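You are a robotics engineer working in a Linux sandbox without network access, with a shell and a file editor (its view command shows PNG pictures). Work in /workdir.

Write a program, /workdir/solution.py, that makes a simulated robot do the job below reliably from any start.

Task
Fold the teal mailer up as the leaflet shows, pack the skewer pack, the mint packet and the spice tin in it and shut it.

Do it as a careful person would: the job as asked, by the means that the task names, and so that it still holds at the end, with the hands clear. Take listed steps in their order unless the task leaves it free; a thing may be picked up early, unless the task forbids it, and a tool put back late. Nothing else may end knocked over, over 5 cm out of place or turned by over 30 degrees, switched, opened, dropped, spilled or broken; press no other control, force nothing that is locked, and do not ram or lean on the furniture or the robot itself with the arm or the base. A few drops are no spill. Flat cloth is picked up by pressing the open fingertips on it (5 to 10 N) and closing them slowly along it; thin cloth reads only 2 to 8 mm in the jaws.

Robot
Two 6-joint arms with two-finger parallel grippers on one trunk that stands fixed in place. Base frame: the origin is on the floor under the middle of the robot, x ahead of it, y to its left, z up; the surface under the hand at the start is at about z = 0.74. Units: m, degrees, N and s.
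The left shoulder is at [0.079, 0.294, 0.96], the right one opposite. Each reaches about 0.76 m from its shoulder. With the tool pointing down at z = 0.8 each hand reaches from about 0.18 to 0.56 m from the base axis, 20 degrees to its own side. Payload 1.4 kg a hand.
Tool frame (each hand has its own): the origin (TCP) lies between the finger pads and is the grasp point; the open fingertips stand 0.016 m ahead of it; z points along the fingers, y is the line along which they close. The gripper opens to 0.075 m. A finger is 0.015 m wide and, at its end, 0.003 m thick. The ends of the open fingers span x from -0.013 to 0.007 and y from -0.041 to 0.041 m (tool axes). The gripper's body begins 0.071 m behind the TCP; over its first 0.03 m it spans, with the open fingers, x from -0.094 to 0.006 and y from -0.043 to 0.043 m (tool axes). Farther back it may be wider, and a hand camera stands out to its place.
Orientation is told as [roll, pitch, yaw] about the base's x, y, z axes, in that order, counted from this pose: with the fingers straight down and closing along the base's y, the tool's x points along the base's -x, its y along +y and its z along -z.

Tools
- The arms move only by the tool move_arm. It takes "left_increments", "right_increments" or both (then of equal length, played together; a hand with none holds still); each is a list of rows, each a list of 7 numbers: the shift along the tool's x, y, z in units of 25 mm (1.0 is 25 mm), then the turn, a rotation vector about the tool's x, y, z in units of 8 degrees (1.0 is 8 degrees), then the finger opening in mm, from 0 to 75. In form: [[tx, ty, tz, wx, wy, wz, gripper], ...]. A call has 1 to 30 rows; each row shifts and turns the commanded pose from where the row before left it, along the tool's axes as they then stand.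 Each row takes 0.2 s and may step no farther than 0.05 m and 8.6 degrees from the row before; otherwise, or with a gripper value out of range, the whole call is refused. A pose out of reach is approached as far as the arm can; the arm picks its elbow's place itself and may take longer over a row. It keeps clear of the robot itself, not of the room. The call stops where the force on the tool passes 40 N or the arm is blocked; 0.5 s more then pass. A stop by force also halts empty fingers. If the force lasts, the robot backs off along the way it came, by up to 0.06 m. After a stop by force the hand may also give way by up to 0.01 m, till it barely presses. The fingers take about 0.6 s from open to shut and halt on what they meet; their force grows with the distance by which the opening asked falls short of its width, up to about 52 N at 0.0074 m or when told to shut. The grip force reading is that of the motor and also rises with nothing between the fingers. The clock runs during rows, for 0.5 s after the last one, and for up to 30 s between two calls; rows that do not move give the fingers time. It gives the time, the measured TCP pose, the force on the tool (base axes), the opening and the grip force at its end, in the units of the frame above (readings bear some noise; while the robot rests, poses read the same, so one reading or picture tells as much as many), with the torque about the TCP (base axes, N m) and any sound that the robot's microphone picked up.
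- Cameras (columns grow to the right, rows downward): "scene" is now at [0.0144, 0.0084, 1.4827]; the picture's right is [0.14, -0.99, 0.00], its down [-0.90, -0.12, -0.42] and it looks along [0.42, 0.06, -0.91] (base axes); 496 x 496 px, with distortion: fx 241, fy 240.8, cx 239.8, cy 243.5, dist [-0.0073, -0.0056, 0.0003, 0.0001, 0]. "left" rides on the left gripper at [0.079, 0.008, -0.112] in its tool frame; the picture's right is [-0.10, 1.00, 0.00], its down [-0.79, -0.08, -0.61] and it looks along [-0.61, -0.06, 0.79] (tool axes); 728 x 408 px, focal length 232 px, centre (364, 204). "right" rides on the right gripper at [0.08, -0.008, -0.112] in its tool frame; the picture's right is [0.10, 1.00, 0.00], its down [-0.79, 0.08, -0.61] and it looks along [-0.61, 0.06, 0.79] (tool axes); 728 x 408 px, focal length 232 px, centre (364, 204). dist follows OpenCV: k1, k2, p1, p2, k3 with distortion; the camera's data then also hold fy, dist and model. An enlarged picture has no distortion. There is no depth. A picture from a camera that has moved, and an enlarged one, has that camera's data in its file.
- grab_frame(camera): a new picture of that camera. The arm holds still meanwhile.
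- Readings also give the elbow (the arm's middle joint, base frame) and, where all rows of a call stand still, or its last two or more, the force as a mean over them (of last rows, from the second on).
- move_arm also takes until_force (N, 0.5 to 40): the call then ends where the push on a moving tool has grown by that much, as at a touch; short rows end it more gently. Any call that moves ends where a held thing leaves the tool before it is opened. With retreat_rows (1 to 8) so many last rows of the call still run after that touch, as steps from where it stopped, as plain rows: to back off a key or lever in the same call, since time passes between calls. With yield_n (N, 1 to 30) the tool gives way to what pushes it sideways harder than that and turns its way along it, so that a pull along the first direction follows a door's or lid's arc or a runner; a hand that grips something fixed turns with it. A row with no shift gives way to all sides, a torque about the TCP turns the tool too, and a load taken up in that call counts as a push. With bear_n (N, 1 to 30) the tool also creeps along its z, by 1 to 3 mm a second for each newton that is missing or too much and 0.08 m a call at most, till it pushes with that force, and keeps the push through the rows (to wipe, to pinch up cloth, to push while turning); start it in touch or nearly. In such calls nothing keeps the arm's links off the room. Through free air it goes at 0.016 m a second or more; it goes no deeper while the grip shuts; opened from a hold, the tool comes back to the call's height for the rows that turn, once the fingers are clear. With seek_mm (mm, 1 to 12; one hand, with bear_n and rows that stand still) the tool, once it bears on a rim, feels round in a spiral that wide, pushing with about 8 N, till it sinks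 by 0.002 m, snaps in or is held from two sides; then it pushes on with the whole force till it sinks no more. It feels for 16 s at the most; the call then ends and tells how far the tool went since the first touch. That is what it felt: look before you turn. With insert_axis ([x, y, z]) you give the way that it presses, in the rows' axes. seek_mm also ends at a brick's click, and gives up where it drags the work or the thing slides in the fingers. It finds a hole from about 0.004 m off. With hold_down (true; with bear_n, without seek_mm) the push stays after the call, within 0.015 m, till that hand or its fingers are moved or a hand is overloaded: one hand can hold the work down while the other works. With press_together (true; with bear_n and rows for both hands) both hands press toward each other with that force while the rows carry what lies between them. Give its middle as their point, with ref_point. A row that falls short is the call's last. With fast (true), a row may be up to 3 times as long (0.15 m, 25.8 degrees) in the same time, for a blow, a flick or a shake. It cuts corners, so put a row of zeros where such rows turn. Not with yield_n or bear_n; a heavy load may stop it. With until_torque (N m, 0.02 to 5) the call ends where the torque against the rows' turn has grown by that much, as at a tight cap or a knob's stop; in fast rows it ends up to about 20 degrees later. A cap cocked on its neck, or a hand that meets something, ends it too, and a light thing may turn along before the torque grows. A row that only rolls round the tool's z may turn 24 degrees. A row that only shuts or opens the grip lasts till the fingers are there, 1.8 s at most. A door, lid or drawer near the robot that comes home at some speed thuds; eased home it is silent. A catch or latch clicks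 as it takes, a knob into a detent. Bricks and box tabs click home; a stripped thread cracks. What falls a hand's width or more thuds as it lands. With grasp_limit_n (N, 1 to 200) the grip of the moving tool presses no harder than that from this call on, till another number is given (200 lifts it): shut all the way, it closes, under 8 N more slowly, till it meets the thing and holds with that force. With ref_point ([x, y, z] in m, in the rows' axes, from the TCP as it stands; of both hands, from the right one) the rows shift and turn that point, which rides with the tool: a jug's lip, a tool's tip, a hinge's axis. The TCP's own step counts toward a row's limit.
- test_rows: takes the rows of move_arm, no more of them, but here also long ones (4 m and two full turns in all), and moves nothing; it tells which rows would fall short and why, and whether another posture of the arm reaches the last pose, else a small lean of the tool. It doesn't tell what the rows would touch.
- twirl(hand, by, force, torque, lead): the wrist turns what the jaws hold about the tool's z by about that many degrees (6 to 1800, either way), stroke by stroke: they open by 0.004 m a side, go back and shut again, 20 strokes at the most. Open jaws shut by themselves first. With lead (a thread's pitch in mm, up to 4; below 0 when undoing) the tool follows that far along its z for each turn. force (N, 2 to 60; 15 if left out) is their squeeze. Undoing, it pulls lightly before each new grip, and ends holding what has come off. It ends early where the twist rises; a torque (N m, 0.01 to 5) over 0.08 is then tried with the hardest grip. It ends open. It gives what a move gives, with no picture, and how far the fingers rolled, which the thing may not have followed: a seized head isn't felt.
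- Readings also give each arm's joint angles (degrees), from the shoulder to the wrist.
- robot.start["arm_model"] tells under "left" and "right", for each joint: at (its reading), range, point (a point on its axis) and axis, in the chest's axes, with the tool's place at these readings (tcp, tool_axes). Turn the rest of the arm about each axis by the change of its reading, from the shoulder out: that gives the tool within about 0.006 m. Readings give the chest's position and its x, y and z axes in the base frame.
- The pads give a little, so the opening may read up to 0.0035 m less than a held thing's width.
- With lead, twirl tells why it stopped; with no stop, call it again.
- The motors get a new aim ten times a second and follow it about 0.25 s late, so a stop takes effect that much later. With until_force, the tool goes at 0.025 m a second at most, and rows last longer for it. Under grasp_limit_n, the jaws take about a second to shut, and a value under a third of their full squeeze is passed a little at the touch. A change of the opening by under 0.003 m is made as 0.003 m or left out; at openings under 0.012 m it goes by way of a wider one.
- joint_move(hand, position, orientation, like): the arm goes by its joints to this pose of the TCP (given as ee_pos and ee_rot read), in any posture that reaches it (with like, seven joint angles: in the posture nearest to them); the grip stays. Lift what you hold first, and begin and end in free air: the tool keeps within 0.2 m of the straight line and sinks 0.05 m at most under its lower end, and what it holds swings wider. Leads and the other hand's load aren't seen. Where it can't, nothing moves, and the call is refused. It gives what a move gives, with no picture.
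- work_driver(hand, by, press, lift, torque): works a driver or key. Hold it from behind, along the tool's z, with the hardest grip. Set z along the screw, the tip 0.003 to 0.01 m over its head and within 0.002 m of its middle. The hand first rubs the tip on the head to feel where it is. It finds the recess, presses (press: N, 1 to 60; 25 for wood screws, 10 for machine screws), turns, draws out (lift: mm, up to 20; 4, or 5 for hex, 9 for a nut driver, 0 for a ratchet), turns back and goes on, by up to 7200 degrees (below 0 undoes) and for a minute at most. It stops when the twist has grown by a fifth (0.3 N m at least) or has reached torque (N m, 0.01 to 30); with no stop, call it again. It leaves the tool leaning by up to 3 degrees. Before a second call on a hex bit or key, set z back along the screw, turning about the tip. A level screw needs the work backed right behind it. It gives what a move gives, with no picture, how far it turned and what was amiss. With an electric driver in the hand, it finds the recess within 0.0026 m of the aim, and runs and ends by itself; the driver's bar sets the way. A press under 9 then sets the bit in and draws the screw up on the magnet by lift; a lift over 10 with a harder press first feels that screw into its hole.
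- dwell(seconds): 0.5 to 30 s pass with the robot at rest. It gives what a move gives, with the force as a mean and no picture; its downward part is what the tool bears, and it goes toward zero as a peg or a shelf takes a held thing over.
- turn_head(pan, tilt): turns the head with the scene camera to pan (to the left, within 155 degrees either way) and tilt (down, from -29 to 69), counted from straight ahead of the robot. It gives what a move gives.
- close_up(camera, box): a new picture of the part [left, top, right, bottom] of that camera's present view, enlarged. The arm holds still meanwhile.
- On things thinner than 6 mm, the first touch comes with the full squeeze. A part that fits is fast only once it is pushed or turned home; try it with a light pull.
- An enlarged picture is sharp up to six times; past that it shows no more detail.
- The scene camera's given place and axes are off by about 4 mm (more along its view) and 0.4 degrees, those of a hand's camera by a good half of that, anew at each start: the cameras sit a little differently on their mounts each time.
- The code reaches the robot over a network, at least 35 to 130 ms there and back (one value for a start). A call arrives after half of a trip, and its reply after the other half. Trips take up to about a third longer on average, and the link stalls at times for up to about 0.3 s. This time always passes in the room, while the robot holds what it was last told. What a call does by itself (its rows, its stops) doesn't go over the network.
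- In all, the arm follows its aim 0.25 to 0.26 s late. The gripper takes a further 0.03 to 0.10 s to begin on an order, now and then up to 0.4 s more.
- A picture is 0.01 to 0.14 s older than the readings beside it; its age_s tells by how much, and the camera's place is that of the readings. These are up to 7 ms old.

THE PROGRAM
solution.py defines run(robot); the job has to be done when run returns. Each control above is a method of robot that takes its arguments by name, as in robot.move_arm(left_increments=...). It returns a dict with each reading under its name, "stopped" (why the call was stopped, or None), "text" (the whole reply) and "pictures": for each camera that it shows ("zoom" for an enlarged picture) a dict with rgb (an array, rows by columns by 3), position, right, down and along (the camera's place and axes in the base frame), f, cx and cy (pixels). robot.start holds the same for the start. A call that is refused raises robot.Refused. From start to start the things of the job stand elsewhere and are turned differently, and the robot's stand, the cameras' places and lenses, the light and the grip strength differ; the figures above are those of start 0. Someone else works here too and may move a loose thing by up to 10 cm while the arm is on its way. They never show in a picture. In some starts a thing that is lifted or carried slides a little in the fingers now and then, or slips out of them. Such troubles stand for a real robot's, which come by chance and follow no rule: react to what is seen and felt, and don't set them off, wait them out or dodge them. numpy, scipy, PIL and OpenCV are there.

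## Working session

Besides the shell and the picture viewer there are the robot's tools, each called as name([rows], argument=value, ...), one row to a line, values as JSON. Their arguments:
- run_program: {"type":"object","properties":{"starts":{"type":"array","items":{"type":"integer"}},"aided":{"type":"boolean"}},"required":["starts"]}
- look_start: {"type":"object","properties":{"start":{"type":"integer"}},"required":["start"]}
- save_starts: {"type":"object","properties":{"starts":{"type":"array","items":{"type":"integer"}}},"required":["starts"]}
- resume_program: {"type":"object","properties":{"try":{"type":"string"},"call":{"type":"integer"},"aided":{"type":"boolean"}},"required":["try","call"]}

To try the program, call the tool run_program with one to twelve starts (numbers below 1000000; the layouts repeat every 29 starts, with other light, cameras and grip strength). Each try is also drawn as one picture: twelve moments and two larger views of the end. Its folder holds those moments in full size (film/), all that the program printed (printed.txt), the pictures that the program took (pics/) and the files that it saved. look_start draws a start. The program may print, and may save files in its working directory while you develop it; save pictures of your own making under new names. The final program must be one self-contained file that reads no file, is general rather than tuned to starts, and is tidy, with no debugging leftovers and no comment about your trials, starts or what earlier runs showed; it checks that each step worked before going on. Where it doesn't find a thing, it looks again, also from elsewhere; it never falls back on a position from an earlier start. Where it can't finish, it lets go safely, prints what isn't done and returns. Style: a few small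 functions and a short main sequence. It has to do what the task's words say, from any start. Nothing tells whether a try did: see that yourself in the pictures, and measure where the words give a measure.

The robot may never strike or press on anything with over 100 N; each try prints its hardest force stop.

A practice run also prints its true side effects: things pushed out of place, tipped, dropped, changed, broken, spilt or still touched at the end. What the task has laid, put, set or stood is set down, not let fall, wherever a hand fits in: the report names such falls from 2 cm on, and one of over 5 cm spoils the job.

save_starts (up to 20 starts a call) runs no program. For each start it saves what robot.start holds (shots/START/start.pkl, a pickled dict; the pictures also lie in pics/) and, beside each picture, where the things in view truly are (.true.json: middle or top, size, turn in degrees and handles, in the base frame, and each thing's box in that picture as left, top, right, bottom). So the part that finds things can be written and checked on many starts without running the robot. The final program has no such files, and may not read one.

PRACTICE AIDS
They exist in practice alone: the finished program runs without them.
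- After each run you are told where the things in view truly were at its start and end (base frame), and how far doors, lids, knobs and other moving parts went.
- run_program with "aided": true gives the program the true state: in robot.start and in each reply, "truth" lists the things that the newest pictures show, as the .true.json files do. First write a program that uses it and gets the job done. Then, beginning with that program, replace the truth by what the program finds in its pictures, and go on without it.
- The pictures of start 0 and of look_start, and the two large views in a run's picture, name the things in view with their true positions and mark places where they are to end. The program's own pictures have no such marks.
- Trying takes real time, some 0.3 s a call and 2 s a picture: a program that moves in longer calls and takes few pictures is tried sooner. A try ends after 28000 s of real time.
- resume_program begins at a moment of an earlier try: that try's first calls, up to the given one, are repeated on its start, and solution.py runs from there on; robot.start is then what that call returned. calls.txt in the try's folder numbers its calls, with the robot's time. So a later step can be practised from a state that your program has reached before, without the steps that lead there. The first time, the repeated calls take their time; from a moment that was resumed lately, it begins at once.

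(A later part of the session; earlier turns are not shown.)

```bash
cd /workdir && ls && wc -c src/* && cat c.sh && cat dev/hooks.py
```

```text
__pycache__
b.sh
c.sh
dev
dev_mech_backup
l.sh
m.sh
mk.sh
mont.py
pics
runs
shots
solution.py
src
start0
v.sh
 3673 src/1_geometry.py
11264 src/2_arms.py
 7217 src/3_mailer.py
12162 src/4_vision.py
 5507 src/5_job.py
 7644 src/6_prepare.py
12675 src/7_fold.py
 6435 src/8_pack.py
 1798 src/9_run.py
68375 total
#!/bin/bash
# [CK=runs/X/ck_N.pkl] [STOP=n] ./c.sh [extra.py] : build solution.py with the dev hooks
cd /workdir; cat src/*.py dev/hooks.py "$@" > solution.py
[ -n "$STOP" ] && echo "STOP = $STOP" >> solution.py
if [ -n "$CK" ]; then python3 - <<P
import pickle,os,zlib,base64
raw=open('$CK','rb').read(); open('solution.py','a').write(f"CK = '{base64.b64encode(zlib.compress(raw)).decode()}'\n")
t=pickle.loads(raw)['t']; d=os.path.dirname('$CK')
L=[l.split() for l in open(d+'/calls.txt')]; print('RESUME',os.path.basename(d),[(l[0],l[3][:9]) for l in L if l[0].isdigit() and abs(float(l[1])-t)<0.06])
P
fi
python3 -m py_compile solution.py


# ---------------------------------------------------------------- DEV HOOKS
import pickle, sys, zlib, base64, time
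CK = ''
np.set_printoptions(precision=1, suppress=True, linewidth=200)
NAMES = {'front wall': 'front', 'back wall': 'back', 'lid': 'lid', 'tuck flap': 'tuck'}
for _w, _s in (('left', 1), ('right', -1)):
    for _a, _b in (('front ear',) * 2, ('back ear',) * 2, ('outer wall', 'outer'), ('wall top', 'top'), ('inner wall', 'inner'), ('lid wing', 'wing')): NAMES[f'{_w} {_a}'] = (_b, _s)
def _short(n): return n if isinstance(n, str) else 'rl'[n[1] > 0] + ''.join(w[0] for w in n[0].split()).upper()
def log(*a):
    with open('log.txt', 'a') as f: print(*a, file=f)
SEEN = {}; TR = {}
def _ints(v): return ','.join(str(round(a)) for a in v)
def _truth(r):
    T = {t['name'].replace('teal mailer ', ''): t for t in r.get('truth', [])}; now = {_short(n): T[k]['now'] for k, n in NAMES.items() if k in T}
    if 'teal mailer' in T: m = T['teal mailer']; now.update(x=m['centre'][0] * 1000, y=m['centre'][1] * 1000, yaw=wrapped(m['yaw'] + 90), base=m['tilt'])
    for k in GOODS:
        if k in T: now.update({k[:2] + c: 1000 * v for c, v in zip('xyz', T[k]['centre'])}); now[k[:2] + 'w'] = T[k]['yaw']; now[k[:2] + 't'] = T[k]['tilt']
    TR.update(now); new = {k: round(v) for k, v in now.items() if abs(SEEN.get(k, 0) - round(v)) > 1}; SEEN.update(new)
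    return ' '.join(f'{k}={v}' for k, v in new.items())
def _where():
    f = sys._getframe(2); out = []
    while f and f.f_code.co_name != 'carry_out':
        if f.f_code.co_name not in ('play', '_logplay', 'go', 'move', '<lambda>', '_carry'): out.append(f'{f.f_code.co_name}:{f.f_lineno}')
        f = f.f_back
    return '<'.join(out[:2])
_move = Rig.move
def _logmove(g, control, **kw):
    r = _move(g, control, **kw); s = ''
    for a in g.arms:
        if a.name + '_increments' in kw and getattr(g, 'box', None):
            at = lambda P: g.box.local(carry(P, TIP))
            s += f" {a.name[0].upper()} p{_ints(at(a.pose))} e{_ints(at(a.pose) - at(a.goal))} w{a.opening:.0f} F{_ints(r[a.name + '_wrist_force'])}"
    snd = ' '.join(str(v) for k, v in r.items() if 'sound' in k and v)
    log(f"  {r['time_s']:.0f} {_where()}{s} | {_truth(r)} {snd} {'STOP ' + r['stopped'][:150] if r.get('stopped') else ''}".rstrip()); return r
Rig.move = _logmove
_call = Rig.call
def _logcall(g, control, **kw):
    r = _call(g, control, **kw); g.last = r; return r
Rig.call = _logcall
_jlook = Job.look
def _loglook(job, *a, **k):
    prior = (job.box.place, job.box.angles)
    try: return _jlook(job, *a, **k)
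    finally:
        t = _truth(job.last); b = job.box
        if 'truth' in job.last and any(prior[1].values()):
            p = job.last['pictures']['zoom']; pickle.dump(dict(pic={**p, 'rgb': cv2.imencode('.png', p['rgb'])[1]}, eye=job.eye, prior=prior, args=(a, k), true=dict(TR), got=(b.place, b.angles), where=_where()), open(f"look_{job.reply['time_s']:04.0f}.pkl", 'wb'))
        log(f"{job.reply['time_s']:.0f} LOOK {_where()} {b.place}" + (f" d{_ints(b.place - [TR['x'], TR['y'], TR['yaw']])} " if 'x' in TR else ' ') + ' '.join(f'{_short(n)}={v:.0f}' + (f'({TR[_short(n)]:.0f})' if abs(TR.get(_short(n), v) - v) > 2.5 else '') for n, v in b.angles.items() if abs(v) > 2.5 or abs(TR.get(_short(n), 0)) > 2.5), '|', t)
Job.look = _loglook
_jfind = Job.find
def _logfind(job, name):
    old = job.goods.get(name, np.zeros(3)); p = _jfind(job, name)
    if np.abs(old - p)[:2].max() > 3: log(f"{job.reply['time_s']:.0f} FOUND {name} {p}")
    return p
Job.find = _logfind
_expect = expect
def expect(c, what):
    if not c: log('TROUBLE', what, _where())
    _expect(c, what)
def save(job, name):
    sc = {k: getattr(job.scene, k) for k in ('camera', 'focal', 'centre', 'size')}
    pickle.dump(dict(i=job.index, t=job.reply['time_s'], start={k: v for k, v in job.first.items() if k not in ('pictures', 'truth')}, arms=[{k: v for k, v in a.__dict__.items() if k != 'rig'} for a in job.arms], scene=sc,
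        box=(job.box.place, job.box.angles), job={k: v for k, v in job.__dict__.items() if k not in ('robot', 'reply', 'left', 'right', 'arms', 'scene', 'box', 'first', 'last')}), open(f'ck_{name}.pkl', 'wb'))
_carry = carry_out; STOP = 99
def carry_out(job, step):
    i = [s for _, s in STEPS].index(step)
    if i < FIRST: return True
    if i >= STOP: return False
    job.index = i
    if job.scene is not None: save(job, i)
    log(f"{job.reply['time_s']:.0f} STEP {i} {STEPS[i][0]}")
    ok = _carry(job, step)
    if i == 1: log('ERRORS', *[f'{np.degrees(a.errors[:6])} {a.errors[6:]}' for a in job.arms], 'edge', job.edge)
    return ok
_init = Job.__init__; FIRST = 0
def _resume(job, robot):
    global FIRST
    ck = pickle.loads(zlib.decompress(base64.b64decode(CK))) if CK else None
    if not ck: _init(job, robot); job.first = robot.start; return
    class Old: start = ck['start']
    _init(job, Old); job.robot, job.reply, job.first, FIRST = robot, robot.start, ck['start'], ck['i']; job.__dict__.update(ck['job']); job.box = Mailer(*ck['box'])
    job.scene = View.__new__(View); job.scene.__dict__.update(ck['scene'])
    for a, d in zip(job.arms, ck['arms']): a.__dict__.update(d)
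Job.__init__ = _resume
```

```bash
cd /workdir && cat src/7_fold.py src/8_pack.py src/9_run.py
```

```text
# ---------------------------------------------------------------- folding
# The card springs back by about a third, so each crease is bent well past its angle and held for a while.

PRY_AT = -70


def hold(job, arm, point, lean, force=16, over=105):
    """Pin the card to the table with the shut fingertips."""
    box = job.box
    arm.go(box.hand((*point, over), lean), width=0)
    arm.press(box.hand((*point, 5), lean), force)
    expect(np.linalg.norm(job.look().place - box.place) < 20, 'the mailer has moved')
    return job.box


def over_wall(job, arm):
    arm.go(job.box.hand((-10, 110 * arm.side, 135), sided(arm.side, -60, 30, 33)), width=0)


def unhold(job, arm):
    arm.lift()
    over_wall(job, arm)


def raise_front_edge(job):
    """Pry the front half up by its edge while the back wall is held down; it stays a little raised."""
    (left, right), box, pad = job.arms, job.box, finger(15)

    def outside(u, height):
        return box.hand((u, PRY_AT, height), (0, 8, -90), pad)

    def edge(angle, tilt, deep, inward, up):
        pose = box.hand((61.5 - 193 * cos(angle), PRY_AT, floor + 193 * sin(angle)), (0, tilt, -90), pad - deep * UP)
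        return pose, 30, box.way([inward * cos(angle) + up * sin(angle), inward / 8, up * cos(angle) - inward * sin(angle)])

    right.go(outside(-146, 60), width=30)
    right.press(outside(-141, 2), 3)
    floor, down = max(box.local(carry(right.pose, pad))[2], -4), left.push
    right.go(edge(0, 8, 0, 0, 0)[0], push=box.way([2, 0, -2]), step=3)
    job.play({right: right.stay(edge(0, 8, 0, 9, -2)[2]), left: left.stay(down - box.way([2.5, 0, 0]))})
    right.follow([(0, 8, 0, 9, -1), (1.5, 8, 0, 9, 1.5), (4, 10, 0, 9, 2), (15, 22, 1, 9, 2), (30, 30, 4, 8, 2), (48, 30, 8, 6, 2)],
                 edge, [1, 2, 2, 9, 1.2], burst=10)
    job.wait(6)
    left.play(left.stay(down))
    right.follow([(48, 30, 8, 3, 0), (14, 20, 8, 0, 0)], edge, [4, 4, 2, 9, 1.2])
    right.go(shifted(right.goal, box.way([-20, 0, 0])), shifted(right.goal, box.way([-20, -20, 30])), step=25)
    expect(job.expect_bent(5, {'base': 10, 'back': 10}).angles['base'] > 6, 'the front edge has not risen')


def fold_front_wall(job):
    left, right = job.arms
    job.stand_by()
    hold(job, left, (108, 0), (-80, 44, -40), 16)
    if job.box.point((-131.5, 0, 0), 'front')[2] < TABLE + 22:
        raise_front_edge(job)
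    box = job.box

    def grip(angle, down):
        return box.bent({'base': 0, 'back': 0, 'front': angle}).pinching('front', (-107, -50), 47), 0, -down * UP

    pinch, (u, _, height) = grip(62, 0)[0], box.local(box.point((-131.5, 0, 0), 'front'))
    low = np.clip(height - 26, 9, 45)

    def under(ahead, height):
        return tool(box.point((u + ahead, -50, height)), pinch[:3, 2], pinch[:3, 0], finger(-37.5 * np.sign(pinch[2, 1])))

    right.go(under(-12, low + 60), width=75)
    right.reach(under(-6, low + 11), step=15)
    right.go(under(0, low), under(16, low), step=4)
    route = right.route(pinch, step=5, turn=6)
    right.play([(joints, width, push) for (joints, _, push), width in zip(route, np.linspace(75, 0, len(route) + 1)[1:])])
    right.pinch('front wall', -3 * UP)
    left.ease()
    left.go(shifted(left.goal, box.way([0, 30, 60])), shifted(left.goal, box.way([-30, 200, 120])))
    right.follow([(62, 3), (100, 6), (155, 6)], grip, 5, burst=6)
    job.wait(9)
    right.follow([(155, 6), (100, 4)], grip, 6)
    right.let_go()
    expect(job.expect_bent(25, {'front': 80, 'base': 12}).angles['front'] > 72, 'the front wall does not stand')


def fold_back_wall(job):
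    """Swing the lid over by its left wing, the back wall with it."""
    (left, right), wing = job.arms, ('wing', 1)
    left.go(job.box.hand((180, 200, 130), (-62, 60, -80)), width=40)
    right.lift(60)
    job.box = job.box.bent({'base': 0})
    box = hold(job, right, (8, -18), (63, 22, -30), over=150)
    start = box.angles['back']

    def grip(back, lid, bend, heading, ahead=0, up=0):
        return box.bent({'back': back, 'lid': lid, wing: bend}).pinching(wing, (192, 120), heading), 0, box.way([ahead, 0, up])

    def under(ahead, v, up):
        axes = grip(start, 0, 30, -72)[0][:3, :3]
        point = box.point((61.5 + 130 * cos(start) + ahead, v, max(9, 130 * sin(start) - 16) + up))
        return tool(point, axes[:, 2], axes[:, 0], finger(-20 * np.sign(axes[2, 1])))

    left.reach(under(-10, 172, 20), step=20)
    left.go(under(-9, 165, 0), step=4)
    left.go(under(2, 122, 0), step=8)
    first, upright, over = (start + 2, 2, 30, -73, 0, 2), (86, 0, 16, -102, -2, -9), (158, -14, 0, -100, 0, -10)
    left.go(grip(*first)[0], width=14, step=5)
    left.pinch('wing')
    rising = [(35, 3, 27, -82, -1, 2), (60, 3, 26, -92, -1.5, 2), (80, 0, 18, -102, -2, 0)]
    left.follow([first, *(key for key in rising if key[0] > start + 10), upright], grip, [4, 4, 4, 4, 2, 3], burst=15)
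    right.lift()
    right.go(box.hand((-20, -230, 150), (63, 35, -30)), box.hand((90, -220, 110), (80, 55, -30)))
    left.follow([upright, (110, 0, 12, -104, -4, -10), (135, -8, 4, -104, -3, -10), over], grip, 4, burst=4, gain=0.4)
    left.insist(6, gain=0.4, rows=4)
    left.follow([over, (120, -8, 8, -102, -1, -5), (98, -5, 16, -100, 0, -3)], grip, 6)
    left.let_go()
    job.box = job.box.bent({'back': 84, wing: 12, **both('back ear', -10)})
    box = job.look({'back': 12, 'lid': 4, wing: 8, **both('back ear', 5)})
    expect(box.angles['back'] > 72, 'the back wall does not stand')


def push_flap(job, arm, name, v, keys):
    """Fold an ear or a wing in by pushing on its outer face. Keys: its angle, the fingertip's u, the lean, the force."""
    box = job.box

    def aim(angle, u, heading, tilt, roll, force, gap, out=0):
        pose = box.bent({name: angle}).behind(name, (u, arm.side * (v + out)), sided(arm.side, heading, tilt, roll), gap)
        return pose, 0, force * box.bent({name: angle - 25}).way(UP, name)

    keys, upright = [(*keys[0][:5], 0, 24), *((*key, 0) for key in keys)], next(key for key in keys if key[0] == 90)
    arm.go(shifted(aim(*keys[0], 45)[0], 25 * UP), width=0)
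    arm.reach(aim(*keys[0])[0])
    arm.follow(keys, aim, [8, 5, 6, 6, 6, 2, 8], burst=6)
    arm.insist()
    job.wait(6)
    arm.follow([keys[-1], (*keys[-2][:5], 0, 0), (*upright[:5], 0, 0), (75, *upright[1:5], 0, 20)], aim, [12, 8, 8, 8, 8, 2, 10])
    arm.go(shifted(arm.goal, box.way([0, 60 * arm.side, 20])), step=25)
    job.box = box.bent({name: 90})


# An ear is pushed low at first and upward, or its wall tips in and jams it on the base.
EARS = {'back ear': [(-10, 80, -72, 52, -90, 1), (45, 91, -65, 52, -100, 1), (90, 93, -58, 52, -108, 1),
                     (130, 93, -46, 47, -120, 1), (163, 93, -40, 48, -120, 0)],
        'front ear': [(0, -75, -84, 52, -80, 1), (50, -91, -70, 55, -90, 1), (90, -93, -70, 55, -98, 1),
                      (130, -93, -78, 57, -100, 1), (163, -93, -85, 62, -90, 0)]}


def fold_ears(job, side):
    arm, holder = job.hands(side)
    job.stand_by()
    over_wall(job, holder)
    job.box = hold(job, holder, (12, -13 * side), sided(side, 60, 27, -33)).bent({'front': 76, 'back': 74})
    for ear, keys in EARS.items():
        if job.box.angles[ear, side] < 80:
            push_flap(job, arm, (ear, side), 145, keys)
    unhold(job, holder)
    job.stand_by()
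    box = job.look({'front': 12, 'back': 12, **{(ear, side): 45 for ear in EARS}})
    expect(min(box.angles[ear, side] for ear in EARS) > 78, 'an ear has not stayed in')


def square_up(job):
    """Press on the right ears and draw them together, which sets the front and back walls upright."""
    arm, box = job.right, job.box
    arm.go(box.hand((-30, -150, 110), (72, 57, 0)), width=0)
    for wall, end in (('front', -1), ('back', 1)):
        def aim(angle, force):
            point = box.local(box.bent({wall: angle}).point((128.5 * end, -125, CARD / 2), (wall + ' ear', -1)))
            return box.hand(point, (62 - 10 * end, 60, -10), [6, 0, -3]), 0, box.way([-0.3 * force * end, 0, -force])

        start = aim(box.angles[wall], 0)[0]
        arm.go(shifted(start, 25 * UP), step=25)
        arm.press(start, 4, 12)
        arm.follow([(box.angles[wall], 4), (90, 4)], aim, 3)
        arm.lift(30)
    arm.go(box.hand((0, -170, 130), (65, 57, 0)))
    job.stand_by()
    box = job.expect_bent(12, {'front': 82, 'back': 82})
    expect(min(box.angles['front'], box.angles['back']) > 77, 'the walls lean out')


def rolled(side, outer, over):
    """A side flap's angles, with the outer wall at `outer` and the inner wall `over` that."""
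    top = min(0.82 * over, 90)
    return {('outer', side): outer, ('top', side): top, ('inner', side): over - top}


def raise_side_edge(job, arm):
    """Pry a side flap's end up by its edge; it stays a little raised."""
    box, side = job.box, arm.side
    inward, pad = box.way([0, -side, 0]), finger(20 * side)

    def edge(angle, force, up, out=0):
        point = (0, side * (176 + 73 * cos(angle) + out), floor + 73 * sin(angle))
        along, across = cos(0.85 * angle), sin(0.85 * angle)
        push = (force * along + up * across) * inward + (up * along - force * across) * UP
        return box.astride(side, point, 8 + angle / 8, angle ** 2 / 235, pad), 40, push

    floor = 2
    arm.go(shifted(edge(0, 0, 0, 13)[0], 88 * UP), width=40)
    arm.press(edge(0, 0, 0, 10)[0], 3)
    floor = box.local(carry(arm.pose, pad))[2]
    arm.go(edge(0, 0, 0)[0], push=2 * inward - 2 * UP, step=3)
    arm.play(arm.stay(6.5 * inward - 2 * UP))
    arm.follow([(0, 6.5, -1), (4, 6.5, 1), (30, 6.5, 1), (68, 6, 1)], edge, [3.5, 9, 9], burst=4)
    job.wait(2)
    arm.follow([(68, 3, 0), (35, 0, 0)], edge, 8)
    arm.go(shifted(arm.goal, -40 * inward), step=25)
    job.box = box.bent(rolled(side, 1, 25))


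def roll_side(arm, box, keys, approach=None):
    """Roll a side flap between the open fingers. Keys: its two angles, the hand's tilt and the opening."""
    side = arm.side

    def aim(outer, over, tilt, width):
        point = box.local(box.bent(rolled(side, outer, over)).point((0, 223 * side, 0), ('inner', side)))
        return box.astride(side, point, tilt, 38, finger(-side * width / 2)), width, NONE

    if approach is not None:
        start, width, _ = aim(*keys[0])
        arm.go(shifted(start, box.way(approach) + 25 * UP), width=width, step=25, turn=6)
        arm.reach(shifted(start, box.way(approach)))
        arm.go(shifted(start, (approach[2] < 0) * approach[2] * UP), step=10)
    for pair in zip(keys, keys[1:]):
        arm.follow(pair, aim, np.abs(np.subtract(*pair)) / 5.5 + 1e-3)


def press_home(job, arm, box):
    """Press a rolled side wall with the palm till its tabs click into the slots."""
    job.heard = ''
    arm.go(box.astride(arm.side, (4, 100 * arm.side, 20), 0, 41), step=4, push=-3 * UP, width=14)
    for force in (14, 20, 22):
        arm.play([(arm.aim, width, -force * UP) for width in (12, 0, 0, 0, 14, 14, 14)])
        if 'click' in job.heard:
            break
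    arm.ease()
    arm.play(arm.stay(width=36, rows=2))
    arm.go(shifted(arm.goal, 75 * UP), step=25)


def draw_walls_upright(job, arm):
    """Lay the open fingers on two ears and close them, which draws the front and back walls together."""
    pose = job.box.hand((0, 100 * arm.side, 70), sided(arm.side, -90, 60, 0), [6, 0, -3])
    arm.go(shifted(pose, 60 * UP), width=72)
    arm.press(pose, 8)
    arm.play([(arm.aim, width, arm.push) for width in (72, 66, 60, 54, 48, 48)])


def fold_side_wall(job, side):
    arm, holder = job.hands(side)
    over_wall(job, holder)
    box = hold(job, holder, (8, -44 * side), sided(side, 62, 30, -29))
    if box.point((0, 249 * side, 0), ('inner', side))[2] < TABLE + 18:
        raise_side_edge(job, arm)
    roll_side(arm, box, [(0, 25, 50, 0), (20, 38, 57, 10), (45, 42, 60, 50), (70, 45, 60, 75), (90, 55, 58, 75), (90, 90, 37, 63),
                         (90, 135, 7, 40)], (0, 40 * side, -4))
    if box.angles['outer', -side] < 45:  # leaning walls lift the ears, and these would prop the side wall
        unhold(job, holder)
        draw_walls_upright(job, holder)
    roll_side(arm, box, [(90, 135, 7, 40), (90, 160, -13, 32), (90, 170, -13, 24), (90, 180, -13, 16), (90, 180, -4, 9)])
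    press_home(job, arm, box)
    arm.go(box.hand((-40, 215 * side, 140), sided(side, -60, 42, -75)))
    unhold(job, holder)
    job.stand_by()
    job.box = box.bent({'front': 88, 'back': 88, ('front ear', side): 90, ('back ear', side): 90})
    box = job.expect_bent(8, rolled(side, 90, 180), {('outer', side): 45, ('top', side): 45, ('inner', side): 67})
    expect(box.angles['outer', side] > 83, 'a side wall has not locked')


# ---------------------------------------------------------------- packing and shutting

def gripping(point, heading, cant=0):
    """The pose that holds a flat thing by its long sides, canted about its length."""
    point = np.asarray(point, float)
    return hinged(point, np.radians(cant) * level(heading)) @ tool(point, *leaning(heading, 20, 0))


def bed_of(name):
    """The height in the mailer of what one of the goods is laid on."""
    return CARD + sum(GOODS[other][2] for other in list(GOODS)[:list(GOODS).index(name)])


def over_bed(job, arm, name, u, v, height):
    """The grip on one of the goods over the mailer, canted so that the wrist clears the lid."""
    return gripping(job.box.point((u, v, bed_of(name) + 5 + height)), job.box.place[2] - 81 * arm.side, 8 * arm.side)


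def take(arm, name, pose, width):
    arm.reach(shifted(pose, 22 * UP), width=width)
    arm.reach(pose, step=6)
    arm.grip(0, 20)
    arm.fetched = pose
    expect(abs(arm.opening - GOODS[name][1]) < 5, f'the fingers missed the {name}')


def set_down(job, arm, name):
    above = 96 - bed_of(name)
    arm.reach(over_bed(job, arm, name, 0, 0, 10), step=10)
    expect(abs(arm.opening - GOODS[name][1]) < 5, f'the {name} has slipped')
    arm.go(over_bed(job, arm, name, 0, 0, -1), push=-UP, step=3)
    arm.fetched = None
    arm.grip(GOODS[name][1] + 9)
    arm.go(over_bed(job, arm, name, 0, 0, above), over_bed(job, arm, name, -15, 230 * arm.side, above + 20), step=25)
    job.stand_back()


def lies_in_box(job, name):
    """The (u, v) at which one of the goods lies in the mailer, or None."""
    box = job.look()
    for place in find_good(job.zoom(box.corners('base'), 12), name, bed_of(name)):
        spot = box.local([*place[:2], TABLE])[:2]
        if (np.abs(spot) < [45, 70]).all():
            return spot


def fetch(job, name):
    """Carry one of the goods low over the table, then over a side wall into the mailer."""
    arm = park(job, name, stencil([job.box.point([(-150, -180, 0), (-150, 180, 0), (150, 180, 0), (150, -180, 0)])]))
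    place, above = job.goods[name], 96 - bed_of(name)
    natural = outward(arm, place)[1] - 15 * arm.side
    start = np.array([*place[:2], TABLE + 5, natural + wrapped(place[2] - natural, 180)])
    end = np.array([*job.box.point((-15, 225 * arm.side, 42)), job.box.place[2] - 81 * arm.side])
    pick, arm.width = gripping(start[:3], start[3]), 75
    arm.play(arm.swing(arm.solve(shifted(pick, 80 * UP), NEUTRAL)))
    take(arm, name, pick, 75)
    arm.go(*(gripping(row[:3], row[3]) for row in np.linspace(start + [0, 0, 34, 0], end, 4)), step=25, turn=6)
    expect(abs(arm.opening - GOODS[name][1]) < 5, f'the {name} has slipped')
    job.look()
    arm.go(*(over_bed(job, arm, name, u, v * arm.side, above) for u, v in ((-15, 205), (-8, 60), (0, 0))), step=25, turn=6)
    set_down(job, arm, name)


def pack(job, name):
    """Lay one of the goods lengthwise in the middle of the mailer, on those before it."""
    job.stand_back()
    if lies_in_box(job, name) is None:
        fetch(job, name)
    length, width, _ = GOODS[name]
    for _ in range(3):
        spot, arm = lies_in_box(job, name), job.left
        expect(spot is not None, f'the {name} is not in the mailer')
        if abs(spot[0]) < 12 and abs(spot[1]) < min(84 - length / 2, 20):
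            job.goods.pop(name, None)
            return
        arm.width = width + 16
        arm.play(arm.swing(arm.solve(over_bed(job, arm, name, -15, 230, 110), NEUTRAL)))
        arm.go(over_bed(job, arm, name, *spot, 96 - bed_of(name)))
        take(arm, name, over_bed(job, arm, name, *spot, 1), arm.width)
        set_down(job, arm, name)
    raise Trouble(f'the {name} does not lie in the middle')


def tuck_grip(box, side):
    return box.pinching('tuck', (294, 62 * side), -102 * side, -side)


def take_tuck(job, arm):
    pose = tuck_grip(job.box, arm.side)
    arm.go(drawn_back(pose, 75), width=36)
    arm.reach(drawn_back(pose, 40), pose, step=15)
    arm.pinch('tuck flap')


def fold_tuck(job):
    job.stand_by()
    box, arm = job.look({'lid': 4, 'tuck': 4}), job.right

    def aim(tuck, lid, down):
        return tuck_grip(box.bent({'tuck': tuck, 'lid': lid}), arm.side), 0, -down * UP

    take_tuck(job, arm)
    start = box.angles['tuck']
    arm.follow([(start, box.angles['lid'], 0), (start + 15, 4, 6), (104, 3, 6)], aim, [5, 2, 2], burst=6)
    job.wait(6)
    arm.follow([(104, 3, 6), (58, 1, 6)], aim, 6)
    arm.let_go(80, 36)
    expect(job.expect_bent(12, {'tuck': 56}).angles['tuck'] > 45, 'the tuck flap has not stayed bent')


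WING = [(-10, 188, -80, 62, -90, 0), (15, 188, -77, 61, -92, 3), (90, 188, -68, 60, -100, 4),
        (130, 188, -55, 58, -110, 3), (150, 188, -45, 60, -110, 2)]


def fold_wing(job, side):
    arm, holder = job.hands(side)
    take_tuck(job, holder)
    holder.play(holder.stay(-6 * UP))
    job.look()
    push_flap(job, arm, ('wing', side), 139, WING)
    holder.let_go(80, 36)
    expect(job.look({('wing', side): 12}).angles['wing', side] > 84, 'a wing has not stayed in')


def shut_lid(job):
    """Lead the tuck flap in behind the front wall between the open fingers, and press the lid down."""
    arm, box = job.right, job.look()

    def aim(lid, tuck, tilt, width, down):
        point = box.local(box.bent({'lid': lid, 'tuck': tuck}).point((294, 0, 0), 'tuck'))
        return box.hand(point, (0, tilt, -90), finger(width / 2)), width, -down * UP

    tuck = box.angles['tuck']
    keys = [(0, tuck, 50, 52, 0), (3, tuck + 10, 48, 52, 4), (12, 105, 30, 52, 5), (26, 112, 10, 46, 5), (30, 118, 10, 36, 5),
            (45, 118, 22, 36, 3), (58, 118, 33, 36, 2), (67, 114, 40, 39, 2)]
    start = aim(*keys[0])[0]
    arm.go(shifted(start, box.way([-30, -150, 30])), shifted(start, box.way([-20, 0, 30])), width=52)
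    arm.reach(shifted(start, 8 * UP))
    for pair in zip(keys, keys[1:]):
        arm.follow(pair, aim, np.abs(np.subtract(*pair)) / 5.5 + 1e-3)
    for lid, width, force in ((74, 48, 2), (80, 60, 3), (88, 66, 4), (90, 66, 8), (90, 66, 14)):
        point = box.local(box.bent({'lid': lid}).point((226, 0, 0), 'lid'))
        arm.go(box.hand(point, (0, 30, -90), finger(-width / 2)), width=width, push=-force * UP, step=4)
    job.wait(10)
    arm.lift(60)
    job.stand_back()
    job.box = box.bent({'lid': 90, 'tuck': 90, **both('wing', 90)})
    expect(job.look({'lid': 15}).angles['lid'] > 85, 'the lid is not down')


# ---------------------------------------------------------------- the job

STEPS = [('find the blank', survey),
         ('calibrate the arms', calibrate_arms),
         ('make room', make_room),
         ('fold the front wall', fold_front_wall),
         ('fold the back wall', fold_back_wall),
         ('centre the mailer', centre),
         ('fold the left ears', partial(fold_ears, side=1)),
         ('fold the right ears', partial(fold_ears, side=-1)),
         ('square the walls up', square_up),
         ('lock the left wall', partial(fold_side_wall, side=1)),
         ('lock the right wall', partial(fold_side_wall, side=-1)),
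         *((f'pack the {name}', partial(pack, name=name)) for name in GOODS),
         ('fold the tuck flap', fold_tuck),
         ('fold the left wing', partial(fold_wing, side=1)),
         ('fold the right wing', partial(fold_wing, side=-1)),
         ('shut the lid', shut_lid)]


def retreat(job):
    """Let go of whatever the hands touch, and take them away."""
    job.relax()
    for arm in job.arms:
        with suppress(Trouble):
            arm.grip(min(75, arm.opening + 20))
            arm.go(drawn_back(arm.goal, 40), step=20)
        with suppress(Trouble):
            arm.lift(70)
    with suppress(Trouble):
        job.stand_back()


def carry_out(job, step):
    for _ in range(TRIES):
        try:
            step(job)
            return True
        except Trouble as trouble:
            print(trouble)
            retreat(job)
    return False


TRIES = 1


def run(robot):
    job = Job(robot)
    for number, (_, step) in enumerate(STEPS):
        if not carry_out(job, step):
            print('Not done:', ', '.join(what for what, _ in STEPS[number:]))
            return
    print('The mailer is folded, packed and shut.')
```

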